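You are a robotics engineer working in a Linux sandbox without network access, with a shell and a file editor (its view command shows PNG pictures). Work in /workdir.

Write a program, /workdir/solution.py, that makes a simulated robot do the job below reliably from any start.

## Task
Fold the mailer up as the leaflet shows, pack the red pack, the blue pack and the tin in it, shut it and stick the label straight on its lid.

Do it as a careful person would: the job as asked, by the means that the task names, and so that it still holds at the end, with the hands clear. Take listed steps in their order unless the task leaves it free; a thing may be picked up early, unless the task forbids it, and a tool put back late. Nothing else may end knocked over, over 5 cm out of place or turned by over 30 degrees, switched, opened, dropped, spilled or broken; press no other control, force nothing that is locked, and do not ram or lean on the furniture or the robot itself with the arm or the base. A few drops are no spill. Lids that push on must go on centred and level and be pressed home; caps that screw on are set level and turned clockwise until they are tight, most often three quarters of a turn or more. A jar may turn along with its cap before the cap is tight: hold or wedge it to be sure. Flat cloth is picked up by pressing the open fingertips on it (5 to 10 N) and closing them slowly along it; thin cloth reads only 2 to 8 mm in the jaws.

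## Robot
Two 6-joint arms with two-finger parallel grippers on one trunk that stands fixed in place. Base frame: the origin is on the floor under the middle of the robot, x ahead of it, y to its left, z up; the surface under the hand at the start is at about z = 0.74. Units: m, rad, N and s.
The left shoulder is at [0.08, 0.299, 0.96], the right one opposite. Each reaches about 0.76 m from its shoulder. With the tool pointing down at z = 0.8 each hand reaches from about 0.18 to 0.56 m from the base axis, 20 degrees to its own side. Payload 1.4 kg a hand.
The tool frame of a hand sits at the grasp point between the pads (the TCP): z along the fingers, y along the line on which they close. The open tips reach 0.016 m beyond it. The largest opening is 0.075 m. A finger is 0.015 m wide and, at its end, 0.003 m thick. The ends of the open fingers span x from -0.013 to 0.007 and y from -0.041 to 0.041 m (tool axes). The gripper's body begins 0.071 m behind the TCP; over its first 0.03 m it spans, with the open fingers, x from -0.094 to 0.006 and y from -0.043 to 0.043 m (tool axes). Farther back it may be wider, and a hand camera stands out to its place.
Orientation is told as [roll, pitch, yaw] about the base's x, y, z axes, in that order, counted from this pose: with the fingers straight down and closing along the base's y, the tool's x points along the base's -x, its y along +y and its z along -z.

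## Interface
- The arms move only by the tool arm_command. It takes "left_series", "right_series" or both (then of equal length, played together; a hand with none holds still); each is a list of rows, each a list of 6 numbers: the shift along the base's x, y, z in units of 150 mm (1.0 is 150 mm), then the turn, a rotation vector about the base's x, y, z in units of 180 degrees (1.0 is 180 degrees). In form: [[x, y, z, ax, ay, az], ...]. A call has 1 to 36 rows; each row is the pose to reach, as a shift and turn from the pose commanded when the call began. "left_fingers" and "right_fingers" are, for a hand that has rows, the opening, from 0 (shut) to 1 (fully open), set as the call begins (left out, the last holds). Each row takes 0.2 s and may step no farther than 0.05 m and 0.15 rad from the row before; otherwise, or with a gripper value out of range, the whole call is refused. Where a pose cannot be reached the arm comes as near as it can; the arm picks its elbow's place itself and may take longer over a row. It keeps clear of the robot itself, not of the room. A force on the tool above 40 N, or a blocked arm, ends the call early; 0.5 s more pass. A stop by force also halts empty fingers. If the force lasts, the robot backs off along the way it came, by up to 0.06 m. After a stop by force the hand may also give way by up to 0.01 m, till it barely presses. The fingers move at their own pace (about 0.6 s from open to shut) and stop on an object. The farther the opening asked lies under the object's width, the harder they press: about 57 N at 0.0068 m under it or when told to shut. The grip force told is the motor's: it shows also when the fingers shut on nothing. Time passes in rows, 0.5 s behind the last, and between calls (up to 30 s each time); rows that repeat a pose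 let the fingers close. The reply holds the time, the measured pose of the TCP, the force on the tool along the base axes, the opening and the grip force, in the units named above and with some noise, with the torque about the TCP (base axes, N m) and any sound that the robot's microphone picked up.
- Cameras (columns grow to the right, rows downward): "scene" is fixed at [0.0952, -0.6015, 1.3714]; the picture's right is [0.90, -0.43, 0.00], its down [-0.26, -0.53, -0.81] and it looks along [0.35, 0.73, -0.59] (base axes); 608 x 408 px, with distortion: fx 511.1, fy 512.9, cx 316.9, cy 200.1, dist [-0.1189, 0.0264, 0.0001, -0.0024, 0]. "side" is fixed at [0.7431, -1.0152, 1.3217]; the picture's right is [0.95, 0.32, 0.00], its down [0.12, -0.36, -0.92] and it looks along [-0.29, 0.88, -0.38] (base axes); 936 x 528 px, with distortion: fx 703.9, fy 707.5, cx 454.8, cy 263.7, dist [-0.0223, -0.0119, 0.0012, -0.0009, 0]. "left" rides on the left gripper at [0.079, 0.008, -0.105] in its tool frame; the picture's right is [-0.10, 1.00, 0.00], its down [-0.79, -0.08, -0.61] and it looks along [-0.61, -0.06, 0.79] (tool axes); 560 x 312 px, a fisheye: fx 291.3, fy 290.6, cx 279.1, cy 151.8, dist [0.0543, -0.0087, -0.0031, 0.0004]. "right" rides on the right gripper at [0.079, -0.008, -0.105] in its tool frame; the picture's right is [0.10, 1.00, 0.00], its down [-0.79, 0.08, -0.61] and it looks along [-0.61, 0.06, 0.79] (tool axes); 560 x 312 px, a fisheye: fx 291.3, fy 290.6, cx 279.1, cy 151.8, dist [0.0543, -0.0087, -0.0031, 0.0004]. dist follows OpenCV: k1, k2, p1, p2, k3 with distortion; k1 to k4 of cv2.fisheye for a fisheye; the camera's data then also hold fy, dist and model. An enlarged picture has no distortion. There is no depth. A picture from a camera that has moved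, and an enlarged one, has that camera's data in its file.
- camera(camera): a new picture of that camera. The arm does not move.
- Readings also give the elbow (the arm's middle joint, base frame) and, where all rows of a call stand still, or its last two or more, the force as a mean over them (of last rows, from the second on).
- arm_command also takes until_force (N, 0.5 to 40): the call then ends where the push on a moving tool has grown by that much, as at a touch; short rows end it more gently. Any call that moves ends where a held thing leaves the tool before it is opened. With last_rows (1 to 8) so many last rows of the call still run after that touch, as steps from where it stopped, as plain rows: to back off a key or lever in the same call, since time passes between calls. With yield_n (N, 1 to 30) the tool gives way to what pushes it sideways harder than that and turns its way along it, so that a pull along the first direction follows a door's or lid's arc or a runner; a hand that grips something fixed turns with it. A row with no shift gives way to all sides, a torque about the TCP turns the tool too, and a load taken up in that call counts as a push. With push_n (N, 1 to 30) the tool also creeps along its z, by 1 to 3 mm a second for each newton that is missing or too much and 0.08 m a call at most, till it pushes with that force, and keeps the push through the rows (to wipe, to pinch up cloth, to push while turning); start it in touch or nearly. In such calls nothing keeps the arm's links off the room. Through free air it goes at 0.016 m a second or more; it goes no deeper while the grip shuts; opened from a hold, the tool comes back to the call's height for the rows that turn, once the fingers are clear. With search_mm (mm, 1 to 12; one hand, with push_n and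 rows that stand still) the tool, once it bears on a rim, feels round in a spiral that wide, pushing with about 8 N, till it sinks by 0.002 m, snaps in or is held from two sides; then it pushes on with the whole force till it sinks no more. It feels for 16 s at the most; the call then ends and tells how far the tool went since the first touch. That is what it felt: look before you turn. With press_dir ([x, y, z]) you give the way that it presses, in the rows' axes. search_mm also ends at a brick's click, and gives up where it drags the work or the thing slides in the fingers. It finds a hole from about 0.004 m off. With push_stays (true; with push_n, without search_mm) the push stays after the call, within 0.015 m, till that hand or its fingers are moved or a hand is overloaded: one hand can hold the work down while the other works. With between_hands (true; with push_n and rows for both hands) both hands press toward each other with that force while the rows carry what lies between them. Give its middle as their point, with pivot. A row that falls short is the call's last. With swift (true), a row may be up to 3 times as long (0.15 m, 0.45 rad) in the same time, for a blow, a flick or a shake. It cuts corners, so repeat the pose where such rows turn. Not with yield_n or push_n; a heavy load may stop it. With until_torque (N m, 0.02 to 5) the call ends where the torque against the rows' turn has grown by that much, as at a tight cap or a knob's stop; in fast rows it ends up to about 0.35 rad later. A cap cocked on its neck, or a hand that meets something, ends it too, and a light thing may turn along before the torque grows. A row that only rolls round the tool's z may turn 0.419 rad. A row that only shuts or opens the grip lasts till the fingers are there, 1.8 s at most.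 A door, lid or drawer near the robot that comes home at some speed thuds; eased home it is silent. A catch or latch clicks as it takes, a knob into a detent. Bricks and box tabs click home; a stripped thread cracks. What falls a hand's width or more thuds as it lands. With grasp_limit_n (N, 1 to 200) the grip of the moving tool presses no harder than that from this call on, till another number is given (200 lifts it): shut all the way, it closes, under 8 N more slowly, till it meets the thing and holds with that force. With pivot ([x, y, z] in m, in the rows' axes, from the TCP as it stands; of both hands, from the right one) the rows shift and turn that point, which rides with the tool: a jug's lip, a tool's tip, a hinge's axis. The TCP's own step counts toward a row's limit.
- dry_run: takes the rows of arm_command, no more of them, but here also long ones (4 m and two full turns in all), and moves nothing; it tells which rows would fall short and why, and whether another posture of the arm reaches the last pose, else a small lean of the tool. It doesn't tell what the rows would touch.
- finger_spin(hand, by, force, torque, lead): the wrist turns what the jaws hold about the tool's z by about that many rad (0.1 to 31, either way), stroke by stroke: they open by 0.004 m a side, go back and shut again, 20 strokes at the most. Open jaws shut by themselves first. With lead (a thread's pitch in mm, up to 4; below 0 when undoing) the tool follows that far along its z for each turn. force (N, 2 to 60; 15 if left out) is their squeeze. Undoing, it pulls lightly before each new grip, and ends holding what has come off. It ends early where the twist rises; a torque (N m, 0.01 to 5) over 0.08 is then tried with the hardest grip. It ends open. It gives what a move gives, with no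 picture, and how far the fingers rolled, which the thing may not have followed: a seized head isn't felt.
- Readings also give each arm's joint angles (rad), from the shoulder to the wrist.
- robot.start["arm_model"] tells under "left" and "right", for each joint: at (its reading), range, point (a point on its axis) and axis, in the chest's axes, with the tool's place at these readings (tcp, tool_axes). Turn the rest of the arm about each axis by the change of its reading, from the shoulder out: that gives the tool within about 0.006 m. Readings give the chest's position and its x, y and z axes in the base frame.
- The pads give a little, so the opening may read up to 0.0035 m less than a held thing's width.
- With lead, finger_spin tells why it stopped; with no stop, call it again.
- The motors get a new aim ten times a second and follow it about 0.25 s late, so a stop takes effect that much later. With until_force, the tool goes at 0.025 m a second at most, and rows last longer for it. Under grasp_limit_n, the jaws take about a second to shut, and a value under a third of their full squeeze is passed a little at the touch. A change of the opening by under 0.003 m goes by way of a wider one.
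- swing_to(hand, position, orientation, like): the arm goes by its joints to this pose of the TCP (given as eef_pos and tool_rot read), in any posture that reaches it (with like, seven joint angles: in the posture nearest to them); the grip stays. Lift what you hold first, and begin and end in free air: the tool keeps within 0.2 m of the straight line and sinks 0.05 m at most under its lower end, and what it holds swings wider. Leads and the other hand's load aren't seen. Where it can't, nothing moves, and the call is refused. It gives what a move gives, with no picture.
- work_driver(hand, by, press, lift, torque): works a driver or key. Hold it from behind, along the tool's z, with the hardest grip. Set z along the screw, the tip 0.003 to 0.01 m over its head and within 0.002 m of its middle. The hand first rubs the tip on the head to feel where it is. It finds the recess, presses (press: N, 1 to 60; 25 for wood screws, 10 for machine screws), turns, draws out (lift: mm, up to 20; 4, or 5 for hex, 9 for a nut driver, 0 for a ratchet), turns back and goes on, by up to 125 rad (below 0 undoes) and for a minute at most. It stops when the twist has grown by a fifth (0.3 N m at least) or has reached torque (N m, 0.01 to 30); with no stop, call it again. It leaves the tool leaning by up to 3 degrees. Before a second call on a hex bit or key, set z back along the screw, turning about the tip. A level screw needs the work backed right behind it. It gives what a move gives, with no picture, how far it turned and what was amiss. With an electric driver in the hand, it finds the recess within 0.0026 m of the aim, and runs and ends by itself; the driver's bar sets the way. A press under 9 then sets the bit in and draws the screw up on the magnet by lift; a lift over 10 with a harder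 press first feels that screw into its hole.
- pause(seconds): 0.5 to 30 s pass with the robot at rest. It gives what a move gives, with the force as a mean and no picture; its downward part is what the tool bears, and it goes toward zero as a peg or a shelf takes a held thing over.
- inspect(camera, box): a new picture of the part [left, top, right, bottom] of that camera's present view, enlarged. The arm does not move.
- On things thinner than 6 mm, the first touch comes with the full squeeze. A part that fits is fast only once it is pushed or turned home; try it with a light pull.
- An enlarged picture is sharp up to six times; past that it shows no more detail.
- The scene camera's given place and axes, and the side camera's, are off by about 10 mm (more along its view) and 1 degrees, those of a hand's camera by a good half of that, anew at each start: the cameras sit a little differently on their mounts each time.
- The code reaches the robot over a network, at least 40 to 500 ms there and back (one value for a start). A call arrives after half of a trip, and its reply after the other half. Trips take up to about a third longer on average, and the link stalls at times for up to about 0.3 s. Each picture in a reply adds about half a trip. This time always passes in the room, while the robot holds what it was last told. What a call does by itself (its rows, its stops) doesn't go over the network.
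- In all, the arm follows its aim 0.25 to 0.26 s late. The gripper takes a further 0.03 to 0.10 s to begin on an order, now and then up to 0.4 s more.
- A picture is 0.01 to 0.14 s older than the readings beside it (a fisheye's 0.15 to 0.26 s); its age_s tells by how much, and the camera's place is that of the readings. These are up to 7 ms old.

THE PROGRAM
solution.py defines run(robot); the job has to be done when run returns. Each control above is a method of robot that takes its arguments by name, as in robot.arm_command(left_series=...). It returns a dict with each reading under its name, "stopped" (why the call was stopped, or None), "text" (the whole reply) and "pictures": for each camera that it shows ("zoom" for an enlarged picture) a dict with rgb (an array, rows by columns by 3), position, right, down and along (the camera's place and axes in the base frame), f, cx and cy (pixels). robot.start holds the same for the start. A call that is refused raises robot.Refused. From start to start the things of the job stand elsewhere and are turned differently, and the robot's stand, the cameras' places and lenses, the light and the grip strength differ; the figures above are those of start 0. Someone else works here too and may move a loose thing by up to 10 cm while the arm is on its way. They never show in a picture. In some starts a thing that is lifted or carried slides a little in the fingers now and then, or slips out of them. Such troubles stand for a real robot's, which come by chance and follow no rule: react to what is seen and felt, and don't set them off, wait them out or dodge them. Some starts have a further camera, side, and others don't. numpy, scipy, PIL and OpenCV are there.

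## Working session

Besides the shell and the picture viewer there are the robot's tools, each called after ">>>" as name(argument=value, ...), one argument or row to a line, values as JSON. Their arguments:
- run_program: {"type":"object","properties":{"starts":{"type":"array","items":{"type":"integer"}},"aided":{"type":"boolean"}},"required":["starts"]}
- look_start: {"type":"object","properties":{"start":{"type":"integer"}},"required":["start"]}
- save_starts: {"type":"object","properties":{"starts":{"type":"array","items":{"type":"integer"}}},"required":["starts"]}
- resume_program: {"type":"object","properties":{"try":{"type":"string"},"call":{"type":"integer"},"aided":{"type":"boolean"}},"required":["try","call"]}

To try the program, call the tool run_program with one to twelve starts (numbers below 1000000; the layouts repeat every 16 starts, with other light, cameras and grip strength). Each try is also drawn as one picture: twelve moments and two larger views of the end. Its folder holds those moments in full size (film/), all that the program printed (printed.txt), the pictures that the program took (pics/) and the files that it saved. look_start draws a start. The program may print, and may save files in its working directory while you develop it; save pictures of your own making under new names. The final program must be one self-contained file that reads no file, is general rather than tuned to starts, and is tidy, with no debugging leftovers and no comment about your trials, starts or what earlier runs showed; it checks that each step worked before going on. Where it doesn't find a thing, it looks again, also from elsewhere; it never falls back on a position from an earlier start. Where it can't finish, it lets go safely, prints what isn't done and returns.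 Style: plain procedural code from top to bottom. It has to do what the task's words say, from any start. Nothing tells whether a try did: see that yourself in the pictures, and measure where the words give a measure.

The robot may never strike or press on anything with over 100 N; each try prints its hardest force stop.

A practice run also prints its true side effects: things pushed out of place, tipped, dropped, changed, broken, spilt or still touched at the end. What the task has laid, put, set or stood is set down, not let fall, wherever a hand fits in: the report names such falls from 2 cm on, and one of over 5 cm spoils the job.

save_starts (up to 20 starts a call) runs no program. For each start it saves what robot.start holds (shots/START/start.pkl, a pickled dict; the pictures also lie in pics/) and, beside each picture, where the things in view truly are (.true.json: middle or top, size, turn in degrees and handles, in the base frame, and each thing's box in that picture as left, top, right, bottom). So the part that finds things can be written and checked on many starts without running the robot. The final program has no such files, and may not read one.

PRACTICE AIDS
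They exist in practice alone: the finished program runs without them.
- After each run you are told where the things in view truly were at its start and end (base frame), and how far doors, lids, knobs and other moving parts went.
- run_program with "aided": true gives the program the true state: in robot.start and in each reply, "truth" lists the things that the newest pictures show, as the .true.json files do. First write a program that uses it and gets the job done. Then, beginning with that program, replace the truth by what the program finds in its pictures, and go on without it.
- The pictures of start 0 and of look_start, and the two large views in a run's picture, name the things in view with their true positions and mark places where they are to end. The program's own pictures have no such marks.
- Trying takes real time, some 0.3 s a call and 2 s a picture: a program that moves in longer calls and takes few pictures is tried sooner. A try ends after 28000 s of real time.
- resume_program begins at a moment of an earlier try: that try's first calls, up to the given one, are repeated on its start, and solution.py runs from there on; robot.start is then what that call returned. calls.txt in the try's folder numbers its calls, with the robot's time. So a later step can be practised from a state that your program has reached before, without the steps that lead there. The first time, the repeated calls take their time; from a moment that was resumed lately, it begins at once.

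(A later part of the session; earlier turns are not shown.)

```bash
cd /workdir; cat src/c_calib.py src/d_shapes.py
```

```text
# ---------------------------------------------------------------- calibration

def side_of(hand):
    return 1 if hand == 'left' else -1


def other(hand):
    return 'right' if hand == 'left' else 'left'


def park(hand):
    go(hand, pose(rz(-20 * side_of(hand)) @ DOWN, [0.3, 0.37 * side_of(hand), 0.96]))


def find_blank():
    """The blank's rough pose from a fixed camera, or failing that from a hand's."""
    for camera in [c for c in ('scene', 'side') if c in S['robot'].start['pictures']] + list(HANDS):
        box, share = match_blank(look(camera))
        if share > 0.5:
            return box
    raise Trouble('the flat mailer was not found')


def survey_poses(hand, count):
    """Poses of widely different postures, well above all things, from which the hand's camera sees much of the blank."""
    s, rng = side_of(hand), np.random.default_rng(0)
    goals = np.array([pose(rz(-s * rng.uniform(-50, 130)) @ ry(rng.uniform(-40, 25)) @ rx(rng.uniform(-45, 45)) @ DOWN,
                           [rng.uniform(0.27, 0.5), s * rng.uniform(-0.08, 0.26), TABLE + rng.uniform(0.11, 0.15)])
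                      for _ in range(500)])
    q, room = solve(hand, goals)
    picture, rim = S['robot'].start['pictures'][hand], app(S['box'], RIM[RIM_FREE])
    pixels = np.array([project(picture, rim, goal @ S[hand]['mount']) for goal in goals])
    free = (room > 0.12) & (q[:, 2] < 2.2) & (least_clearance(hand, q) > 0.02)
    best = np.argsort(-(in_view(picture, pixels, 15) & (pixels[..., 1] < 230)).mean(1) - free)[:90]
    postures, chosen = [S[hand]['aim']], []
    for _ in range(count):
        chosen.append(best[np.linalg.norm((q[best, None] - postures) * [2, 1, 1, 1, 1.5, 0.7], axis=2).min(1).argmax()])
        postures.append(q[chosen[-1]])
    return goals[sorted(chosen, key=lambda i: q[i, 5])]


def fingertip_pixels(hand, pictures):
    """Where the open fingers' near corners stand in the hand's pictures."""
    gray = np.percentile([smooth(p).mean(2) for p in pictures], 60, axis=0).astype(np.float32)
    corners = np.array([[0.005, s * (pictures[0]['widths'][hand] / 2 + 0.0012), 0] for s in (-1, 1)])
    pixels = []
    for x0, y0 in np.int32(project(pictures[0], corners, S[hand]['mount'])) - 30:
        window = cv2.resize(gray[y0:y0 + 65, x0:x0 + 60], None, fx=4, fy=4, interpolation=cv2.INTER_CUBIC)
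        level = 0.6 * np.percentile(window[-30:], 10) + 0.4 * np.median(window[:60])
        labels = cv2.connectedComponents(np.uint8(window < level))[1]
        rows, columns = np.nonzero(labels == np.bincount(labels[-1], minlength=2)[1:].argmax() + 1)
        pixels.append([x0 + columns[rows < rows.min() + 12].mean() / 4 - 0.375, y0 + rows.min() / 4 - 0.5])
    return corners, np.array(pixels)


def set_errors(hand, x):
    """Put 25 error values into the arm's model: base, joint offsets, sag, camera mount and fingertips."""
    arm = S[hand]
    arm['base'] = nudge(x[:6], arm['point'][0])
    arm['offset'], arm['sag'] = x[6:12], np.r_[0, x[12:16], 0]
    arm['tip'] = shift(TIP + x[22:25])
    arm['mount'] = nudge(x[16:22], arm['told mount'][:3, 3]) @ arm['told mount']


def fit_arms():
    """Fit both arms' errors, and the blank's place, to all sightings of it."""
    spread = np.r_[[0.004] * 3, [0.012] * 3, np.radians([0.7, 0.7, 1, 2, 2, 2.5]), np.radians([0.05, 0.08, 0.3, 0.5]),
                   [0.005] * 3, [0.007] * 3, [0.001] * 3]
    usual = np.r_[np.zeros(12), np.radians([0.03, 0.12, 0.5, 0.9]), np.zeros(9)]
    spot = spot_of(S['box'])

    def misses(x):
        S['box'], out = lying(*(spot + x[50:] * [0.02, 0.02, 3])), [x[:50], 0.2 * x[50:]]
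        for hand, errors in zip(HANDS, x[:50].reshape(2, 25)):
            set_errors(hand, usual + errors * spread)
            arm = S[hand]
            q, seen_from, weights = map(np.array, zip(*arm['sightings']))
            off = between(S['box'] @ seen_from, tip_pose(arm, q) @ arm['mount'])
            out.append((weights @ off[..., None]).ravel())
            corners, pixels = arm['fingertips']
            out.append((project(S['robot'].start['pictures'][hand], corners, arm['mount']) - pixels).ravel() / 0.3)
        return np.concatenate(out)
    fit = least_squares(misses, np.zeros(53), max_nfev=4)
    misses(least_squares(misses, fit.x, loss='soft_l1', f_scale=2.0, max_nfev=4).x)
    print('   arms rms', np.sqrt(np.mean(fit.fun ** 2)).round(2))  #DEV


def circle_blank(hand):
    """Take pictures of the blank from all sides with a hand's camera."""
    arm, pictures = S[hand], []
    arm['sightings'] = []
    park(other(hand))
    for T in survey_poses(hand, 8):
        go(hand, T, 0.075)
        keep_still()
        pictures.append(look(hand))
        C, weights, support = sight_blank(pictures[-1], S['box'], (36, 18, 8, 4, 2))
        print(support, end=' ')  #DEV
        if support > 70:
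            arm['sightings'].append((joints(hand), inv(S['box']) @ C, weights))
    if len(arm['sightings']) < 5:
        raise Trouble(f'the {hand} camera saw too little of the flat mailer')
    arm['fingertips'] = fingertip_pixels(hand, pictures)
    return pictures


def survey():
    """Use the flat blank as a target to learn where the hands and cameras truly are, and map the table."""
    S.update(gains={}, things={'wall': WALL, 'unknown': (shift([0.6, 0, TABLE]), np.array([0.45, 0.6, FEEDER - TABLE]))})
    S['box'] = find_blank()
    pictures = circle_blank('left') + circle_blank('right')
    stand_by('right')
    scene = look('scene')
    box, share = match_blank(scene)
    if share > 0.5 and np.linalg.norm(spot_of(inv(S['box']) @ box) / [0.015, 0.015, 8]) > 1:
        raise Trouble('the mailer was moved while it was measured')
    keep('survey', pictures + [scene])  #DEV
    learn(pictures, scene)


def learn(pictures, scene):
    fit_arms()
    for picture in pictures:
        hand = picture['camera']
        picture['pose'] = tip_pose(S[hand], picture['joints'][hand]) @ S[hand]['mount']
    scene['pose'] = S['fixed']['scene'] = sight_blank(scene, S['box'], (18, 8, 4, 2))[0]
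    pictures, inside = pictures + [scene], app(S['box'], RIM - 0.012 * RIM_NORMAL)[None]
    for camera in ('scene', *HANDS):
        views = [plan_view(picture, inside) for picture in pictures if picture['camera'] == camera]
        S['gains'][camera] = CARD / np.median(np.concatenate([rgb[seen] for rgb, seen in views]), 0)
    del S['things']['unknown']
    spot_wares(pictures)
    label = spot_label(pictures)
    set_label(search('right', 'label', spot_label) if label is None else label)
    map_table(pictures, scene)
    for name in set(WARES) - set(S['things']):
        set_ware(name, search('left', name, lambda pictures: spot_ware(name, pictures)))


def begin(robot):
    S.clear()
    S.update(robot=robot, reply=robot.start, fixed={}, gains={}, angles={}, things={}, sounds=[], locked=set(), packed=set(), holder=None)
    for hand in HANDS:
        S[hand] = make_arm(robot.start, hand)
# ---------------------------------------------------------------- clearances
# The arms are strings of balls (x, y, z, radius); things are blocks (pose, half sizes).

def beads(a, b, radius, count, end_radius=None):
    return np.linspace([*a, radius], [*b, radius if end_radius is None else end_radius], count) / 1000


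FINGER = np.concatenate([beads((4.5, 1.3, 14.7), (2.5, 3.5, -12), 1.3, 6, 3.5), beads((1.5, 4.5, -19), (-5, 11, -52), 4.5, 4, 11),
                         beads((-4, 1.3, 14.7), (-48, 4, -38), 1.3, 10, 4), beads((-58, 6, -46), (-86, 9, -58), 6, 3, 9),
                         beads((-8, 3, -4), (-35, 12, -55), 3, 5, 12)])
PALM = np.concatenate([beads((x, -27, -77), (x, 27, -77), 16, 3) for x in (-12, -45, -78)]
                      + [beads((-44, 0, -100), (-44, 0, -170), 31, 4), beads((0, 0, -122), (60, 0, -122), 9, 4),
                         beads((84, 0, -118), (84, 0, -118), 22, 1)])
PEDESTAL = (shift([0.05, 0, 0.685]), np.array([0.1, 0.45, 0.2]))
WALL = (shift([0.5, 0.985, 1]), np.array([1, 0.5, 1]))   # the arms keep out of the room beyond the table's left end
MAST = (shift([0, 0, 1.2]), np.array([0.04, 0.04, 0.35]))


def arm_balls(hand, q, opening):
    """Balls that cover the fingers, the hand and the arm at joint readings (..., 6)."""
    arm = S[hand]
    T, axes, p = chain(arm, q + arm['offset'] + arm['sag'] * gravity_load(arm, q))
    finger = FINGER + [0, opening / 2, 0, 0]
    local = np.concatenate([finger, finger * [1, -1, 1, 1], PALM * [1, 1 + 11 * opening, 1, 1], arm['load']])
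    middles = [local[:, :3] @ np.swapaxes(T[..., :3, :3], -1, -2) + T[..., None, :3, 3]]
    forearm = p[..., 3, :] - p[..., 2, :]
    knee = p[..., 2, :] + 0.057 * forearm + 0.231 * np.cross(forearm, axes[..., 2, :])
    radii = [local[:, 3]]
    for a, b, sizes in ((p[..., 4, :], p[..., 4, :] - 0.03 * axes[..., 4, :], [40, 38]),
                        (p[..., 3, :], knee, [54, 52, 48, 44] + [40] * 4), (p[..., 2, :], p[..., 1, :], [40] * 7)):
        middles.append(np.linspace(a, b, len(sizes), axis=-2))
        radii.append(np.array(sizes) / 1000)
    return app(arm['base'], np.concatenate(middles, -2)), np.concatenate(radii)


def block_gap(balls, block):
    beyond = np.abs(app(inv(block[0]), balls[0])) - block[1]
    return (np.linalg.norm(np.maximum(beyond, 0), axis=-1) + np.minimum(beyond.max(-1), 0) - balls[1]).min(-1)


def ball_gap(a, b):
    square = (a[0] ** 2).sum(-1)[..., None] + (b[0] ** 2).sum(-1)[..., None, :] - 2 * a[0] @ np.swapaxes(b[0], -1, -2)
    return (np.sqrt(np.maximum(square, 0)) - a[1][:, None] - b[1]).min((-1, -2))


def panel_gaps(balls, name, frame):
    """Each ball's distance from a panel."""
    local, outline = app(inv(frame), balls[0]), cv2.convexHull(np.float32(PANELS[name][3]))[:, 0] / 1000
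    normals = unit((np.roll(outline, -1, 0) - outline)[:, ::-1] * [1, -1])
    beside, above = (local[..., :2] @ normals.T - (outline * normals).sum(1)).max(-1), np.abs(local[..., 2]) - HALF
    return np.hypot(np.maximum(beside, 0), np.maximum(above, 0)) - balls[1]


def clearances(hand, q, opening, angles):
    """The arm's distances from the mailer, the table, other things and the robot itself, at joint readings (..., 6)."""
    balls, partner = arm_balls(hand, q, opening), S[other(hand)]
    frames = panel_frames(S['box'], angles)
    near = (balls[0][..., :-10, :], balls[1][:-10])
    told = partner['aim'] + joint_load(partner, partner['aim'], partner['push']) / STIFFNESS
    card = np.min([panel_gaps(near, name, frames[name]) for name in PANELS], 0)
    ends = np.flatnonzero(np.tile(FINGER[:, 2] > -0.015, 2))
    return dict(mailer=card.min(-1), body=np.delete(card, ends, -1).min(-1),
                table=(near[0][..., 2] - near[1]).min(-1) - TABLE,
                things=np.min([block_gap(near, block) for block in [MAST, *S['things'].values()]], 0),
                pedestal=block_gap(near, PEDESTAL) - 0.02,
                partner=np.min([ball_gap(balls, arm_balls(other(hand), posture, partner['opening']))
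                                for posture in (partner['aim'], told, *partner.get('plan', []))], 0) - 0.015)
```

```bash
cd /workdir; cat src/d_sight.py src/e_tools.py
```

```text
# ---------------------------------------------------------------- fitting shapes to pictures
# A shape is a list of convex bodies, each given by its corners. A view is a square cut from a picture,
# as an ideal camera that looks straight at it would show it, with one cell to the millimetre.

def tint(name, rgb):
    """From 0 to 1, how much a balanced colour is that of the mailer or of a ware."""
    r, g, b = np.moveaxis(np.log(rgb + 8), -1, 0)
    margins = {'mailer': [r - b - 0.36, 1.5 * (g - b - 0.2), 0.45 - (r - g)], 'red pack': [r - g - 0.47],
               'blue pack': [b - r - 0.22], 'tin': [g - b - 0.62, 0.45 - (r - g)]}[name]
    return np.clip(np.min(margins, 0) / 0.12 + 0.5, 0, 1)


def corners_of(block):
    return app(block[0], block[1] * np.array(list(product((-1, 1), repeat=3))))


def silhouette(view, bodies):
    local = app(view['frame'], np.concatenate(bodies))
    cells = np.int32(16 * (local[:, 1::-1] * view['scale'] / np.maximum(local[:, 2:], 0.02) + view['size'] / 2))
    image = np.zeros((view['size'],) * 2, np.uint8)
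    for corners in np.split(cells, np.cumsum([len(body) for body in bodies])[:-1]):
        cv2.fillConvexPoly(image, cv2.convexHull(corners), 255, shift=4)
    return image


def make_view(picture, name, middle, radius):
    eye, size = picture['pose'][:3, 3], 16 * int(radius / 0.008)
    ahead, distance = unit(middle - eye), np.linalg.norm(middle - eye)
    right = unit(np.cross(picture['pose'][:3, 1], ahead))
    frame = pose(np.c_[right, np.cross(ahead, right), ahead], eye)
    rgb, seen = plan_view(picture, app(frame, level_grid([-size / 2] * 2, [size / 2] * 2, 1, 1000 * distance) / 1000))
    view = dict(frame=inv(frame), scale=1000 * distance, size=size, clear=np.uint8(255 * seen))
    for thing in set(S['things']) - {name, 'wall', 'leaflet'}:
        view['clear'] &= ~silhouette(view, [corners_of(S['things'][thing])])
    view['shown'] = np.uint8(255 * tint(name, rgb))
    for ware in S['packed'] if name == 'mailer' else [name]:
        patches = cv2.morphologyEx(np.uint8(tint(ware, rgb) * view['clear'] > 127), cv2.MORPH_CLOSE, np.ones((9, 9)))
        for patch in cv2.findContours(patches, cv2.RETR_EXTERNAL, cv2.CHAIN_APPROX_SIMPLE)[0]:
            cv2.fillConvexPoly(view['shown'], cv2.convexHull(patch), 255)
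    view['shown'] &= view['clear']
    view['rgb'] = rgb  #DEV
    return view


def blurred(images, cell):
    small = [np.float32(cv2.resize(image, None, fx=1 / cell, fy=1 / cell, interpolation=cv2.INTER_AREA)) for image in images]
    return np.concatenate([cv2.GaussianBlur(image, (3, 3), 0).ravel() for image in small]) * np.sqrt(cell / 8) / 255


def fit_shape(views, shape_of, guess, start, spreads, levers):
    """The numbers for which a shape covers just what the views show, and the share of the area on which they agree.

    The numbers are x, y, heading and any creases' angles; a lever tells how many mm one unit of each moves the outline."""
    def drawn(x, cell):
        bodies = shape_of(x)
        return blurred([silhouette(view, bodies) & view['clear'] for view in views], cell)

    def cost(x):
        return ((drawn(x, 8) - shown[8]) ** 2).sum() + 2 * np.log1p(((x - guess) / spreads) ** 2).sum()
    shown = {cell: blurred([view['shown'] for view in views], cell) for cell in (16, 8, 4, 2)}
    x, axes = np.array(start, float), np.eye(len(guess))
    for cell, rounds, count in ((16, 4, 3), (8, 2, 3), (8, 2, len(x)), (4, 2, len(x)), (2, 2, len(x))):
        for k in range(3, count if cell == 8 else 3):
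            x = min([x] + [x + (angle - x[k]) * axes[k] for angle in range(0, 121, 20)], key=cost)
        for _ in range(rounds):
            steps = 0.5 * cell / np.array(levers[:count])
            slopes = np.array([(drawn(x + h * axis, cell) - drawn(x - h * axis, cell)) / (2 * h) for h, axis in zip(steps, axes)])
            off = (guess - x)[:count]
            pull = 2 / (np.square(spreads[:count]) + off ** 2)
            change = np.linalg.solve(slopes @ slopes.T + np.diag(pull), slopes @ (shown[cell] - drawn(x, cell)) + pull * off)
            x[:count] += np.clip(change, -4 * steps, 4 * steps)
    common = np.minimum(drawn(x, 4), shown[4]).sum()
    return x, common / (drawn(x, 4).sum() + 0.3 * (shown[4].sum() - common) + 1)


# ---------------------------------------------------------------- seeing where things are

SLABS = {name: np.array([(u, v, w) for u, v in panel[3] for w in (-1.2, 1.2)]) / 1000 for name, panel in PANELS.items()}


def fit_mailer(pictures):
    """Find the mailer's place, and the angles of all creases that have been worked on."""
    names = [name for name in PANELS if name in S['angles'] and name not in S['locked']]
    guess = np.r_[spot_of(S['box']), [S['angles'][name] for name in names]]

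    def shape(x):
        frames = panel_frames(lying(*x[:3]), {**S['angles'], **dict(zip(names, x[3:]))})
        return [app(frames[name], slab) for name, slab in SLABS.items()]
    corners, best = np.concatenate(shape(guess)), (guess, 0)
    middle = (corners.min(0) + corners.max(0)) / 2
    for offset in ((0, 0, 0), (0, 0, 30), (0, 0, -30), (0.07, 0, 0), (-0.07, 0, 0), (0, 0.07, 0), (0, -0.07, 0)):
        radius = np.linalg.norm(corners - middle, axis=1).max() + 0.02
        views = [make_view(picture, 'mailer', middle + [*offset[:2], 0], radius) for picture in pictures]
        fit = fit_shape(views, shape, guess, guess + np.pad(offset, (0, len(names))), [0.02, 0.02, 8] + [12] * len(names),
                        [1000, 1000, 2.5] + [2.5 if name in ('back', 'lid') else 0.7 for name in names])
        show_fit(views, shape(fit[0]), fit[1])  #DEV
        best = max(best, fit, key=lambda entry: entry[1])
        if best[1] > 0.8:
            break
    if best[1] < 0.5:
        raise Trouble('the mailer was not found')
    S['box'] = lying(*best[0][:3])
    S['angles'].update(zip(names, best[0][3:]))
    S['share'] = best[1]  #DEV


def spot_ware(name, pictures, least=0.55):
    """A ware's rough pose, from the patch of its colour, if at least this share of it is seen."""
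    cell, size = 0.004, SIZES[name]
    grid = level_grid((0.1, -0.35), (0.85, 0.55), cell, TABLE + 0.017)
    patches = cv2.morphologyEx(np.uint8(mosaic(pictures, grid, lambda rgb: tint(name, rgb)) > 0.3), cv2.MORPH_CLOSE, np.ones((3, 3)))
    hulls = [cv2.convexHull(c) for c in cv2.findContours(patches, cv2.RETR_EXTERNAL, cv2.CHAIN_APPROX_SIMPLE)[0]]
    if max(map(cv2.contourArea, hulls), default=0) * cell ** 2 < 0.7 * least * size[0] * size[1]:
        return None
    corners = cv2.boxPoints(cv2.minAreaRect(max(hulls, key=cv2.contourArea)))[:, ::-1] * cell + grid[0, 0, :2]
    dx, dy = max(np.diff(corners[:3], axis=0), key=np.linalg.norm)
    return pose(rz(wrap(np.degrees(np.arctan2(dy, dx)), 180) * (name != 'tin')), [*corners.mean(0), TABLE + size[2] / 2])


def fit_ware(name, picture, place):
    half = np.array(SIZES[name]) / 2
    top = [(0.021 * np.cos(a), 0.021 * np.sin(a), half[2]) for a in np.linspace(0, 2 * np.pi, 17)]

    def shape(x):
        T = pose(rz(x[2]), [x[0], x[1], place[2, 3]])
        return [app(T, top) if name == 'tin' else corners_of((T, half))]
    views = [make_view(picture, name, place[:3, 3], 0.09)]
    x, share = fit_shape(views, shape, spot_of(place), spot_of(place), [0.01, 0.01, 10], [1000, 1000, 0.7])
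    show_fit(views, shape(x), share)  #DEV
    return pose(rz(x[2] * (name != 'tin')), [x[0], x[1], place[2, 3]]) if share > 0.5 else place


def oblong(x0, x1, half_width):
    return [(x0, -half_width), (x1, -half_width), (x1, half_width), (x0, half_width)]


def spot_label(pictures):
    """The rough pose of the white label on the dark feeder, if it is seen there."""
    def weights(paint):
        label = paint(oblong(-42, 42, 28))
        feeder = paint(oblong(-10, 96, 55)) * (1 - label)
        return (label / label.sum() - feeder / feeder.sum()) / 2
    grid = level_grid((0.1, -0.55), (0.85, 0), 0.004, FEEDER)
    image = mosaic(pictures, grid, lambda rgb: np.interp(rgb[..., 2], [105, 125, 150, 200], [-1, 0, 0, 1]) * (brownness(rgb) < 0.3))
    place, score = best_match(image, grid, range(-90, 90, 4), 0.12, weights)
    S['score'] = score  #DEV
    return place if score > 0.62 else None


def fit_label(pictures, place, reach=0.02):
    """The label's pose near a rough one, from its bright border, and that border's contrast."""
    def weights(paint):
        inner, edge, outer = (paint(oblong(-43.5 - d, 43.5 + d, 29.5 + d)) for d in (-3, 0, 3))
        return (edge - inner) / (edge - inner).sum() - (outer - edge) / (outer - edge).sum()
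    grid = level_grid(place[:2, 3] - 0.06 - reach, place[:2, 3] + 0.06 + reach, 0.001, place[2, 3])
    image = mosaic(pictures, grid, lambda rgb: rgb[..., 2] - 150)
    return best_match(image, grid, heading(place) + np.arange(-14, 15), 0.06, weights)


def set_label(place):
    S['label'] = place
    S['things']['feeder'] = place @ shift([0.03, 0, (TABLE - FEEDER) / 2]), np.array([0.072, 0.06, 0.039])


def set_ware(name, place):
    S['things'][name] = place, np.array(SIZES[name]) / 2


def spot_wares(pictures):
    for name in set(WARES) - S['packed']:
        place = spot_ware(name, pictures)
        if place is not None:
            set_ware(name, place)


def map_table(pictures, scene):
    """Find the table's near edge and the foot of the leaflet, whose brown drawings stand behind the blank."""
    grid = level_grid((0.15, -0.35), (1.0, 0.4), 0.005, TABLE)
    x, y = grid[..., 0], grid[..., 1]
    free = np.min([panel_gaps((grid, 0), name, S['box']) for name in PANELS], 0) > 0.02
    for name in set(S['things']) - {'wall', 'leaflet'}:
        free &= np.linalg.norm(grid - S['things'][name][0][:3, 3], axis=-1) > (0.14 if name == 'feeder' else 0.06)
    bright = mosaic([scene], grid, lambda rgb: np.clip((rgb[..., 1] - 140) / 15, -1, 1)) * free * (y < 0.1) * (x < 0.45)
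    S['edge'] = x[np.cumsum(bright.sum(1)).argmin() + 1, 0]
    drawings = (mosaic(pictures, grid, lambda rgb: tint('mailer', rgb)) > 0.4) & free & (x > S['edge'] + 0.35) & (y > -0.15)
    foot = np.percentile(x[drawings], 5) - 0.02 if drawings.sum() > 60 else S['edge'] + 0.42
    S['things']['leaflet'] = shift([foot + 0.2, 0.1, 0.8]), np.array([0.2, 0.25, 0.15])


def search(hand, name, finder):
    """Look for a thing from several places."""
    s = side_of(hand)
    for x, y, yaw in ((0.36, 0.26, 0), (0.3, 0.2, 65), (0.46, 0.24, 20), (0.36, 0.22, -70)):
        go(hand, pose(rz(s * yaw) @ DOWN, [x, s * y, TABLE + 0.2]), 0.075)
        keep_still()
        place = finder([look(hand), look('scene')])
        if place is not None:
            return place
    raise Trouble(f'the {name} was not found')


def stand_by(hand, goal=None, margin=0.1):
    """Take a hand to where it sees the mailer, but is out of the way of the other hand and of the scene camera."""
    s, middle = side_of(hand), app(S['box'] if goal is None else goal, [0.03, 0, 0])
    x = np.clip(middle[0] - 0.03 - 0.05 * s, 0.31, 0.45)
    y = s * np.clip(0.17 + max(s * S['box'][1, 3], -1 if goal is None else s * goal[1, 3] + margin), 0.08, 0.3)
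    T = pose(rz(np.degrees(np.arctan2(middle[1] - y, middle[0] - x))) @ ry(-10) @ DOWN, [x, y, TABLE + 0.2])
    if np.linalg.norm(between(aimed(hand), T) / ([0.035] * 3 + [0.25] * 3)) > 1:
        go(hand, T)


def observe(hands=HANDS):
    """See where the mailer and the loose wares are now, with the scene camera and those of the free hands."""
    hands = [hand for hand in hands if hand != S['holder']]
    for hand in hands:
        stand_by(hand)
    fingers({hand: 0.075 for hand in hands})
    pictures = [look(camera) for camera in hands + ['scene']]
    keep('observe', pictures)  #DEV
    spot_wares(pictures)
    fit_mailer(pictures)
    judge()  #DEV
    return pictures
# ---------------------------------------------------------------- getting about

def at(hand, u, v, w, yaw=0, back=0, out=0):
    """A fingertip pose in the mailer's frame (mm, degrees), mirrored for the right hand.

    With all angles zero the fingers point down and close along v, with the camera toward -u.
    After the yaw the wrist leans toward the lid by 'back' and to the hand's own side by 'out'."""
    s = side_of(hand)
    return S['box'] @ pose(rx(-s * out) @ ry(back) @ rz(s * yaw) @ DOWN, np.array([u, s * v, w]) / 1000)


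def way(hand, u, v, w):
    """A vector of the mailer's frame, mirrored for the right hand, in base axes."""
    return S['box'][:3, :3] @ [u, side_of(hand) * v, w]


def raised(T, height):
    return shift([0, 0, height]) @ T


def tipped(T, degrees):
    """The pose with the wrist leaning toward the camera's side."""
    return T @ pose(ry(-degrees), [0, 0, 0])


def touching(T, *directions):
    """Draw the pose back until the shut fingers' corners, not their middle, reach its place."""
    for d in directions:
        T = shift(-np.abs(d @ T[:3, :2]) @ [0.0055, 0.0025] * np.asarray(d)) @ T
    return T


def carried(panel, angles, pinned):
    """The motion of whatever clings to a panel, from the flat blank to these angles, while another is pinned."""
    frames = panel_frames(S['box'], angles)
    return S['box'] @ inv(frames[pinned]) @ frames[panel] @ inv(S['box'])


def least_clearance(hand, q):
    return np.min(list(clearances(hand, q, S[hand]['opening'], S['angles']).values()), 0)


def joint_track(postures, step):
    lengths = np.r_[0, np.cumsum(np.abs(np.diff(postures, axis=0) * [1.5, 1.5, 1.2, 1, 1, 0.7]).max(1) + 1e-9)]
    marks = lengths[-1] * (1 - np.cos(np.linspace(0.6, np.pi - 0.3, 3 + int(lengths[-1] / step)))) / 2
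    marks = (marks - marks[0]) / (marks[-1] - marks[0]) * lengths[-1]
    return np.array([np.interp(marks, lengths, column) for column in np.transpose(postures)]).T


def go(hand, T, opening=None):
    """Take a hand through free air to a pose, by way of up to two other postures."""
    arm, rng = S[hand], np.random.default_rng(0)
    arm['opening'] = arm['opening'] if opening is None else opening
    goal, room = solve(hand, T)
    if room < -0.08:
        raise Trouble(f'the {hand} hand cannot reach {T[:3, 3].round(3)}')
    ends = np.array([arm['aim'], goal])
    end_gaps, end_places = least_clearance(hand, ends) - 0.002, tip_pose(arm, ends)[:, :3, 3]

    def spare(postures):
        track = joint_track(postures, 0.07)
        away = np.linalg.norm(tip_pose(arm, track)[:, None, :3, 3] - end_places, axis=2)
        return (least_clearance(hand, track) - np.minimum(0.02, (end_gaps + 0.12 * away).min(1))).min()
    routes, best = [ends], (-np.inf, ends)
    for spread in (0.04, 0.08, 0.12, 0.17):
        offsets = spread * np.r_[[[0, 0, 1]], rng.uniform([-1, -0.3, 0.2], [0.4, 1, 1.2], (5, 3))] * [1, side_of(hand), 1]
        stops, room = solve(hand, [[shift(o) @ end for end in (aimed(hand), T)] for o in offsets], ends)
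        for pair, fine in zip(stops, room > 0):
            routes += [[ends[0], *pair[use], ends[1]] for use in ([0], [1], [0, 1]) if fine[use].all()]
    for route in routes:
        best = max(best, (spare(route), route), key=lambda entry: entry[0])
        if best[0] > 0:
            break
    print('   go', hand, len(best[1]), round(best[0] * 1000)) if best[0] < 0 else None  #DEV
    if best[0] < -0.018:
        raise Trouble(f'the {hand} hand has no free way to {T[:3, 3].round(3)}')
    follow({hand: joint_track(best[1], 0.16)[1:]})


def postures_on(hand, path):
    """The joint readings on a path, those that are commanded to give its forces, and the room to the joints' ends."""
    poses, forces = zip(*map(with_force, path))
    q, room = solve(hand, poses)
    return q, q + np.array([joint_load(S[hand], *pair) for pair in zip(q, forces)]) / STIFFNESS, room


def spare_room(hand, path, opening=0):
    """The least room that an arm has on a path; from the mailer it has to be clear only in the first pose."""
    q, told, room = postures_on(hand, path)
    gaps = clearances(hand, np.array([q, told]), opening, S['angles'])
    return min(0.1 * room.min(), gaps['things'][0].min() - 0.003, gaps['body'][0, 0] + 0.002,
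               gaps['pedestal'].min(), gaps['partner'].min())


def roomiest(hand, options, path_of=list, opening=0):
    """The first option whose path has room to spare, or else the one with most."""
    best = (-np.inf, None)
    for option in options:
        best = max(best, (round(spare_room(hand, path_of(option), opening), 3), option), key=lambda entry: entry[0])
        if best[0] >= 0.008:
            break
    print('   roomiest', STEP[0], hand, round(best[0] * 1000)) if best[0] < 0.002 else None  #DEV
    return best[1]


def stances(hand):
    s = side_of(hand)
    return [rx(-s * out) @ ry(back) @ rz(s * yaw) @ DOWN for out in (25, 34, 10) for back in (-12, -22, 3) for yaw in (-45, 0, 22, -90)]


def hold(hand, spots, work, brace=0, force=18):
    """Pin the mailer to the table at one of the spots, in a stance that leaves the other hand room for its work."""
    S[other(hand)]['plan'] = np.concatenate(postures_on(other(hand), work)[:2])
    T = roomiest(hand, ([(touching(pose(R, spot), -UP), -force * UP)] for spot in spots for R in stances(hand)))[0][0]
    S[other(hand)]['plan'] = []
    go(hand, raised(T, 0.008), 0)
    move({hand: [raised(T, -0.001), (T, brace - 0.75 * force * UP)]}, speed=0.03)
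    missing = np.clip(force - S['reply'][hand + '_ft_force'][2], -0.3 * force, 0.5 * force)
    move({hand: [(T, S[hand]['push'] - 0.8 * missing * UP)]})
    tell('  hold ' + tip(hand), [])  #DEV


def let_go(hand, height=0.012):
    T = aimed(hand)
    move({hand: [T, raised(T, height)]})


def against(hand, panel, angles, spot, lean, force=0, depth=0, face=-1):
    """Fingers on a panel's outer face (or its inner one) at a spot of the flat blank, and their force on it.

    The spot touches them 'depth' mm behind their ends."""
    frame, T = panel_frames(S['box'], {**S['angles'], **angles})[panel], at(hand, 0, 0, 0, *lean)
    T[:3, 3] = app(frame, [spot[0] / 1000, side_of(hand) * spot[1] / 1000, face * HALF])
    T = touching(T, -face * frame[:3, 2]) @ shift([0, 0, depth / 1000])
    lowest = 2 * T[2, 3] - touching(T, -UP)[2, 3]
    return raised(T, max(0, TABLE - lowest)), -face * force * frame[:3, 2]


def lag(hand):
    """How far the fingertips are from where they are aimed."""
    return where(hand)[:3, 3] - aimed(hand)[:3, 3]


def pry_path(T, panel, inward, push, bends):
    """A finger's way from a stance at a flat panel's edge, as it lifts the panel through a list of bends."""
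    T = touching(T, inward, -UP)
    motions = [carried(panel, bend, 'floor') for bend in bends]
    return [(T, push * inward - UP)] + [(M @ T, M[:3, :3] @ (push * inward + 0.5 * UP)) for M in motions]


def pry(hand, path):
    """Lift a panel that lies flat by the friction of a finger's side on its edge."""
    push = path[0][1] + UP
    inward = unit(push)
    on_top = shift(0.012 * inward + 2 * HALF * UP) @ path[0][0]
    go(hand, raised(on_top, 0.007), 0)
    move({hand: [raised(on_top, -0.002)]}, speed=0.02)
    error = np.clip(where(hand)[2, 3] - on_top[2, 3], -0.002, 0.003)
    path = [(raised(T, error), force) for T, force in path]
    T = path[0][0]
    outside = shift(-0.007 * inward + 0.0005 * UP) @ T
    move({hand: [raised(on_top, 0.006), raised(outside, 0.008), outside]}, speed=0.04)
    move({hand: [(T, 2.5 * inward), (T, 3 * inward - 5 * UP), (T, push - 5 * UP), path[0]]}, speed=0.02)
    tell('  engaged %.1f ' % (error * 1000) + tip(hand), [])  #DEV
    for i, step in enumerate(path[1:]):
        if lag(hand) @ unit(S[hand]['push']) > 0.018:
            break
        move({hand: [step]}, speed=0.07 if i else 0.02, spin=0.35)
    move({hand: [shift(-0.016 * unit(S[hand]['push'])) @ aimed(hand)]})


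def gripping(hand, panel, angles, spot, direction, camera=1):
    """Jaws astride a panel with their ends at a spot of the flat blank and the wrist in a direction from there."""
    wrist = way(hand, *rz(direction)[:, 0])
    beside = camera * way(hand, *rz(direction)[:, 1])
    flat = pose(np.c_[beside, np.cross(beside, wrist), -wrist], at(hand, *spot, 0)[:3, 3])
    return carried(panel, {**S['angles'], **angles}, 'floor') @ flat


def pinch(hand):
    """Shut the jaws on card."""
    fingers({hand: 0})
    print('   pinch', STEP[0], S['reply'][hand + '_width'] * 1000)  #DEV
    if S['reply'][hand + '_width'] < LEAST:
        raise Trouble(f'the {hand} hand missed the card')


def drawn_back(T, distance):
    return T @ shift([0, 0, -distance])


def brace(hand, u, v):
    """Change the sideways force of a hand that pins the mailer."""
    move({hand: [(aimed(hand), way(hand, u, v, S[hand]['push'][2]))]})
```

```bash
cd /workdir; cat src/e_wares.py src/e_xplan.py src/f_fold.py
```

```text
# ---------------------------------------------------------------- picking and placing

def grasp_on(name, lean, along=0):
    """A fingertip pose in a ware's frame."""
    return tipped(pose(DOWN, [along * (name != 'tin'), 0, 0.009 - SIZES[name][2] / 2]), lean)


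def best_grasp(name, styles):
    """Of the styles (lean, shift from the middle): the turn of the ware's frame, the grasp, and the room for it."""
    def path_of(option):
        return [raised(S['things'][name][0] @ option[0] @ option[1], z) for z in (0, 0.05)]
    turns = [pose(rz(yaw), [0, 0, 0]) for yaw in ((0, -30, 30, -60, 60, -90, 90) if name == 'tin' else (0, 180))]
    option = roomiest('left', [(spin, grasp_on(name, *style)) for style in styles for spin in turns], path_of, 0.07)
    return *option, spare_room('left', path_of(option), 0.07)


def locate(name):
    """See just where a ware lies, as the hand comes near it."""
    keep_still()
    picture, before = look('left'), heading(S['things'][name][0])
    keep('locate ' + name, [picture])  #DEV
    place = spot_ware(name, [picture])
    place = search('left', name, lambda pictures: spot_ware(name, pictures)) if place is None else fit_ware(name, picture, place)
    set_ware(name, pose(rz(before + wrap(heading(place) - before, 180)), place[:3, 3]))
    judge_thing(name)  #DEV


def holds(name):
    return abs(S['reply']['left_width'] - SIZES[name][1]) < 0.006


def pick(name, styles):
    """Pick a ware up with the left hand, and return the grasp."""
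    for _ in range(6):
        spin, grasp, _ = best_grasp(name, styles)
        go('left', drawn_back(S['things'][name][0] @ spin @ grasp, 0.05), 0.07)
        locate(name)
        T = S['things'][name][0] @ spin @ grasp
        change = between(aimed('left'), drawn_back(T, 0.05))
        if np.linalg.norm(change[:3]) > 0.025 or abs(change[5]) > 0.4:
            continue
        move({'left': [raised(T, 0.025), T]}, speed=0.07)
        settle(['left'], 0.002, 1)
        fingers({'left': 0}, grasp_limit_n=30)
        move({'left': [raised(T, 0.04)]})
        if holds(name):
            S['left']['load'] = np.c_[app(shift(TIP) @ inv(grasp), [[x, 0, 0.01] for x in (-0.022, 0.022)]), [0.025] * 2]
            S['picked'] = name, T, S['things'].pop(name)[0]
            return grasp
        fingers({'left': 0.07}, grasp_limit_n=200)
    raise Trouble(f'the {name} could not be picked up')


def set_down(name, T, place, gap):
    """Lower the held ware until it bears, and open the jaws by a gap."""
    if holds(name):
        move({'left': [(T, -UP)]}, speed=0.05)
    tell('  set down %.1f ' % (1000 * S['reply']['left_width']) + tip('left'), [])  #DEV
    held = holds(name)
    fingers({'left': SIZES[name][1] + gap}, grasp_limit_n=200)
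    S['left']['load'] = np.zeros((0, 4))
    set_ware(name, place if held else S['picked'][2])
    if not held:
        raise Trouble(f'the {name} slipped out of the fingers')


def put_aside(name, sweeps):
    step('aside')  #DEV
    grasp = pick(name, [(lean, 0) for lean in (25, 35, 10, 42, -5)])
    place = free_place(name, grasp, sweeps)
    print('   aside', name, place[:2, 3])  #DEV
    go('left', raised(place @ grasp, 0.035))
    set_down(name, place @ grasp, place, 0.015)
    move({'left': [raised(place @ grasp, 0.035)]})
# ---------------------------------------------------------------- choosing where the mailer stands
# A stage is (the creases' angles, {hand: poses on the way to a place}, {hand: poses at that place}).
# All poses are given for the place where the mailer is now.

def outline_at(spots, angles):
    """The mailer's outline as balls, for spots (..., 3) of x, y and heading."""
    frames = np.array(list(panel_frames(np.eye(4), angles).values()))[RIM_PANEL[RIM_FREE][::4]]
    rim = np.einsum('nij,nj->ni', frames[:, :3, :3], RIM[RIM_FREE][::4]) + frames[:, :3, 3]
    places = lying(*np.moveaxis(spots, -1, 0))
    return rim @ np.swapaxes(places[..., :3, :3], -1, -2) + places[..., None, :3, 3], np.zeros(len(rim))


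def slide_route(a, b, count):
    """Spots between two others, so that the blank turns about its own middle."""
    def middle(spots):
        return 0.065 * np.stack([np.cos(np.radians(spots[..., 2])), np.sin(np.radians(spots[..., 2])), 0 * spots[..., 2]], -1)
    route = np.linspace(a + middle(a), b + middle(b), count + 1, axis=-2)[..., 1:, :]
    return route - middle(route)


def stage_room(stage, spots, origin):
    """For each spot, the room that a stage has there and on the way from the origin, and the balls that it sweeps."""
    angles, ride, work = stage
    room, swept = [spots[:, 0] - S['edge'] - 0.03], [outline_at(slide_route(origin, spots, 5), angles)]
    for hand, steps, route in ([(h, steps, slide_route(origin, spots, len(steps))) for h, steps in ride.items()]
                               + [(h, steps, spots[:, None]) for h, steps in work.items()]):
        q, spare = solve(hand, lying(*np.moveaxis(route, -1, 0)) @ inv(S['box']) @ [with_force(step)[0] for step in steps])
        middles, radii = arm_balls(hand, q, 0.03)
        some = np.r_[0:2 * len(FINGER):7, 2 * len(FINGER):len(radii) - 10]
        swept.append((middles[..., some, :], radii[some]))
        room += [0.1 * spare.min(1) + 0.004, block_gap(swept[-1], PEDESTAL).min(1) - 0.02]
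    for block in [S['things'][name] for name in S['things'] if name not in WARES]:
        cramped = np.maximum(0, 0.02 - block_gap(outline_at(origin, angles), block)) * (np.ndim(origin) == 1)
        room.append((block_gap(swept[0], block) + np.linspace(cramped, 0, 5, axis=-1)).min(1) + 0.006)
        room += [block_gap(balls, block).min(1) - 0.004 for balls in swept[1:]]
    return np.min(room, 0), swept


def spot_grid(origin):
    return np.array([origin] + [(x, y, a) for x in np.arange(max(0.29, S['edge'] + 0.045), 0.47, 0.02)
                                for y in np.arange(-0.1, 0.23, 0.025) for a in range(-24, 25, 6)])


def worth(room):
    return np.minimum(room, 0.02) + 20 * np.minimum(room - 0.008, 0)


def bother(spots, origin, swept):
    """The price of a long slide, and of each ware that has to make way."""
    hits = [np.min([block_gap(balls, S['things'][name]).min(1) for balls in swept], 0) < 0.012 for name in WARES if name in S['things']]
    return 0.025 * np.linalg.norm((spots - origin) * [1, 1, 0.003], axis=1) + 0.003 * sum(hits)


def plan_places(stages):
    """A score, a spot for each stage (for the first, the present one) and all balls that are swept."""
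    origin, least, toll, places, sweeps = spot_of(S['box']), 0.02, 0, [], []
    for stage in stages:
        spots = spot_grid(origin) if places else origin[None]
        room, swept = stage_room(stage, spots, origin)
        cost = bother(spots, origin, swept)
        best = np.argmax(worth(room) - cost)
        origin, least, toll = spots[best], min(least, room[best]), toll + cost[best]
        places.append(origin)
        sweeps += [(middles[best], radii) for middles, radii in swept]
        if least < -0.01:
            return -np.inf, None, None
    return least - toll, places, sweeps


def best_plan(choices):
    """Of {choice: stages}, the best choice and its spots; the wares are moved out of its way."""
    plans = {choice: plan_places(stages) for choice, stages in choices.items()}
    choice = max(plans, key=lambda choice: plans[choice][0])
    if plans[choice][1] is None:
        raise Trouble('there is no room to work on the mailer')
    print('   plan', STEP[0], choice, round(plans[choice][0] * 1000), *[(p*[100,100,1]).round().astype(int) for p in plans[choice][1]])  #DEV
    make_way(plans[choice][2])
    return choice, plans[choice][1]


def has_room(work, least=0.0):
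    here = spot_of(S['box'])
    return stage_room((S['angles'], {}, work), here[None], here)[0][0] > least


def free_place(name, grasp, sweeps):
    """A place for the held ware toward the far left corner, clear of all things and of what will be swept."""
    def merit(place, room):
        hand = app(place, [[-0.02, 0, 0], [0.02, 0, 0]]), 0.045
        gaps = [block_gap(hand, block) - 0.02 * (n == 'wall') for n, block in S['things'].items()]
        gaps += [block_gap(balls, (place, half)).min() for balls in sweeps]
        return min(0.015, room - 0.03, *gaps) + place[:2, 3] @ [0.01, 0.02]
    sweeps, half = sweeps + [outline_at(spot_of(S['box']), S['angles'])], np.array(SIZES[name]) / 2
    places = np.array([shift([x, y, TABLE + half[2]]) for x in np.arange(S['edge'] + 0.07, 0.66, 0.02) for y in np.arange(0.14, 0.46, 0.02)])
    rooms = np.minimum(solve('left', places @ grasp)[1], solve('left', places @ grasp_on(name, 42))[1])
    return max(zip(places, rooms), key=lambda entry: merit(*entry))[0]


def make_way(sweeps):
    """Move the wares that lie where the mailer or the arms will pass."""
    for name in sorted(set(WARES) & set(S['things']), key=lambda name: -S['things'][name][0][0, 3]):
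        if S['holder'] != 'left' and min(block_gap(balls, S['things'][name]).min() for balls in sweeps) < 0.008:
            put_aside(name, sweeps)
# ---------------------------------------------------------------- the front and back walls

def letter(side):
    return side[0].upper()


def ear_prys(side, wall):
    ear, u = f'{wall} ear {letter(side)}', 78 if wall == 'back' else -78
    return [pry_path(at(side, u, 143.8, -1.5, yaw, back, 7), ear, way(side, 0, -1, 0), 8, [{ear: a} for a in (4, 20, 38)])
            for yaw, back in ((0, -10), (0, -22), (0, 3), (180, 10), (180, 22), (180, -3))]


def lift_ear(hand, wall, work):
    """Pin the floor, and bend an ear up far enough for a finger to get under it."""
    step(wall + ' pry')  #DEV
    ear, path = f'{wall} ear {letter(hand)}', roomiest(hand, ear_prys(hand, wall))
    spots = [at(hand, u, v, 1.5)[:3, 3] for u, v in ((-20, -75), (20, -75), (-20, -30))]
    hold(other(hand), spots, path[::3] + work, way(hand, 0, 4, 0))
    if not lifted(hand, wall):
        S['angles'][ear] = 0
        pry(hand, path)
        S['angles'][ear] = 16
        tell('  pried')  #DEV
    brace(other(hand), 0, 0)


def ear_grip(side, wall, wall_angle, ear_angle=45, slant=77, camera=1):
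    ear, end = f'{wall} ear {letter(side)}', 1 if wall == 'back' else -1
    return gripping(side, ear, {wall: wall_angle, ear: ear_angle}, (end * 85, 119), 90 - end * (90 - slant), camera)


def wall_grip(side, wall, angle, bend=0):
    ear, end = f'{wall} ear {letter(side)}', 1 if wall == 'back' else -1
    angles = {wall: angle, ear: bend + np.interp(angle, [110, 150, 168], [0, -14, -26])}
    return raised(gripping(side, ear, angles, (end * 89, 123), 90 - end * 27, end), np.interp(angle, [100, 130], [0.012, 0]))


def beside_ear(hand, T):
    return shift(way(hand, 0, 0.037, 0.001)) @ T


def scoop(hand, T):
    """Slip the lower finger under a slightly raised ear, and pinch it."""
    go(hand, beside_ear(hand, T), 0.028)
    settle([hand])
    move({hand: [T]}, speed=0.04)
    pinch(hand)


def release(hand, opening=0.03, distance=0.035):
    fingers({hand: opening})
    move({hand: [drawn_back(aimed(hand), distance)]})


def carry(hand, poses, goal, force=0, **options):
    """Go through poses in the mailer's frame, while the hand's grip slides the mailer to a spot."""
    route = lying(*slide_route(spot_of(S['box']), goal, len(poses)).T)
    move({hand: [(T, -force * UP) for T in route @ inv(S['box']) @ poses]}, **options)
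    S['box'] = route[-1]


def lifted(side, wall):
    return max(S['angles'].get(wall, 0), S['angles'].get(f'{wall} ear {letter(side)}', 0)) > 14


def first_work(hand, wall):
    grip = ear_grip(hand, wall, 0)
    return {hand: [grip, beside_ear(hand, grip)] + ([] if lifted(hand, wall) else ear_prys(hand, wall)[0][::3])}


def drag_path(hand, route):
    """A finger's way on the blank along a route, as far out on the hand's own side as there is room."""
    frames, s = panel_frames(np.eye(4), S['angles']), side_of(hand)
    spots = [app(frames[name], slab.mean(0) + HALF * UP) for name, slab in SLABS.items() if not name.startswith('top')]
    tracks = [(route @ [*spot, 1])[:, :3] for spot in spots if spot[2] < 0.004]
    tracks.sort(key=lambda track: (track[:, 0].min() < S['edge'] + 0.02) - (s * (track - route[:, :3, 3])[:, 1]).min())
    poses = roomiest(hand, ([touching(pose(R, p), -UP) for p in track] for track in tracks[:5] for R in stances(hand)[::-1]))
    return list(zip(poses, 1.8 * unit(np.gradient(np.array(poses)[:, :3, 3], axis=0)) - 5 * UP))


def drag(goal):
    """Slide the blank to a spot under a finger of each hand."""
    here, paths = spot_of(S['box']), {}
    route = lying(*np.r_[[here], slide_route(here, goal, 6)].T)
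    for hand in HANDS:
        paths[hand] = drag_path(hand, route)
        go(hand, raised(paths[hand][0][0], 0.01), 0)
    move({hand: [(path[0][0], -5 * UP)] for hand, path in paths.items()}, speed=0.03)
    move(paths, speed=0.06)
    S['box'] = route[-1]
    tell('  dragged ' + tip('left') + tip('right'))  #DEV
    move({hand: [(where(hand), -3 * UP), raised(where(hand), 0.03)] for hand in HANDS})


def bring_round(wall):
    """Slide and turn the blank until it lies where there is room for all the work on a wall."""
    step('round')  #DEV
    here, best = spot_of(S['box']), (-np.inf, None, None, None)
    spots = spot_grid(here)
    for hand in HANDS:
        rooms, sweeps = zip(*(stage_room((angles, {}, {h: ride.get(h, [])[::2] + work.get(h, []) for h in {*ride, *work}}), spots, origin)
                              for (angles, ride, work), origin in zip(wall_stages(hand, wall), (here, spots, spots))))
        merit = sum(map(worth, rooms)) / 3 + worth(rooms[0]) - bother(spots, here, sum(sweeps, []))
        merit[0] += 0.008
        index = merit.argmax()
        best = max(best, (merit[index], hand, spots[index], [(m[index], r) for m, r in sum(sweeps, [])]), key=lambda entry: entry[0])
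    _, hand, goal, sweeps = best
    print('   round', hand, round(best[0] * 1000), here * [100, 100, 1], goal * [100, 100, 1])  #DEV
    for _ in range(5):
        here = spot_of(S['box'])
        if np.linalg.norm((goal - here) / [0.03, 0.03, 8]) < 1 and has_room(first_work(hand, wall), 0.002) or (goal == here).all():
            return
        make_way(sweeps)
        step('round')  #DEV
        drag(slide_route(here, goal, 1 + int(abs(goal[2] - here[2]) / 76))[0])
        observe()


def wall_stages(hand, wall):
    second, angles = other(hand), [{**S['angles'], wall: a} for a in (0, 35, 120, 88)]
    rides = [[raised(ear_grip(hand, wall, a), z) for a, z in ((25, 0), (45, 0), (62, 0.012))],
             [wall_grip(second, wall, a) for a in (82, 101, 120)], [wall_grip(second, wall, a) for a in (112, 102, 92)]]
    taking, pressing = wall_grip(second, wall, 62), {hand: [back_press(hand)]} if wall == 'back' else {}
    after = first_work('left', 'front') if wall == 'back' else {'left': [front_grip('left')]}
    return [(angles[0], {}, first_work(hand, wall)),
            (angles[1], {hand: rides[0]}, {hand: [drawn_back(rides[0][-1], 0.035)], second: [taking, drawn_back(taking, 0.035)]}),
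            (angles[2], {second: rides[1]}, {second: [wall_grip(second, wall, a) for a in (135, 152)], **pressing}),
            (angles[3], {second: rides[2]}, {**after, second: [drawn_back(rides[2][-1], 0.035), *after.get(second, [])]})]


def back_press(hand):
    return at(hand, -25, 45, 42, -25, 0, 28)


def take(hand, T, opening=0.045, distance=0.035):
    go(hand, drawn_back(T, distance), opening)
    move({hand: [T]}, speed=0.06)
    pinch(hand)


def start_wall(hand, wall, place):
    """Turn a wall two thirds of the way up by one of its ears, and keep hold of it."""
    ear, angle = f'{wall} ear {letter(hand)}', S['angles'].get(wall, 0)
    grip = ear_grip(hand, wall, 0) if angle < 14 else ear_grip(hand, wall, angle, np.clip(S['angles'].get(ear, 0) + 15, 20, 45))
    lift_ear(hand, wall, [grip])
    step(wall + ' first')  #DEV
    scoop(hand, grip)
    let_go(other(hand), 0.05)
    stand_by(other(hand))
    S['angles'][wall] = 30
    carry(hand, wall_stages(hand, wall)[1][1][hand], place, 1.5)
    S['angles'].update({wall: 62, ear: 45})
    tell('  turned ' + tip(hand), [wall])  #DEV


def raise_wall(wall):
    """A wall is too short a lever for its stiff crease, so it is turned by its ears, first one and then the other.

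    It is then pressed nearly flat on the floor, from where it springs back to upright."""
    begun = int(S['angles'].get(wall, 0) > 48)
    if S['angles'].get(wall, 0) > 74:
        return
    if not begun and (wall == 'back' or not has_room(first_work('left', wall), 0.002)):
        bring_round(wall)
    step(wall + ' plan')  #DEV
    hand, places = best_plan({h: wall_stages(h, wall)[begun:] for h in HANDS})
    second = other(hand)
    if not begun:
        start_wall(hand, wall, places[1])
    step(wall + ' second')  #DEV
    take(second, wall_grip(second, wall, S['angles'][wall], S['angles'].setdefault(f'{wall} ear {letter(second)}', 0)))
    if not begun:
        release(hand)
    stand_by(hand, lying(*places[-2]))
    step(wall + ' over')  #DEV
    carry(second, wall_stages(hand, wall)[2][1][second], places[-2], 2)
    finish_wall(hand, wall, places[-1])
    observe()
    if S['angles'][wall] < 74:
        raise Trouble(f'the {wall} wall sprang back')


def finish_wall(hand, wall, place):
    second = other(hand)
    move({second: [(wall_grip(second, wall, a), -3 * UP) for a in (135, 152)]}, wait=20 * (wall == 'front'))
    tell('  over ' + tip(second), [wall])  #DEV
    S['angles'].update({wall: 140, f'{wall} ear {letter(hand)}': 0})
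    if wall == 'back':
        go(hand, raised(back_press(hand), 0.05), 0)
        move({hand: [raised(back_press(hand), 0.015), (back_press(hand), -8 * UP)]}, speed=0.06, wait=25)
        look('scene');tell('  pressed ' + tip(hand) + tip(second))  #DEV
        let_go(hand, 0.05)
        stand_by(hand, lying(*place))
    move({second: [wall_grip(second, wall, a) for a in (135, 120)]})
    S['angles'][wall] = 84
    step(wall + ' carry')  #DEV
    carry(second, wall_stages(hand, wall)[3][1][second], place)
    release(second)
    stand_by(second)
```

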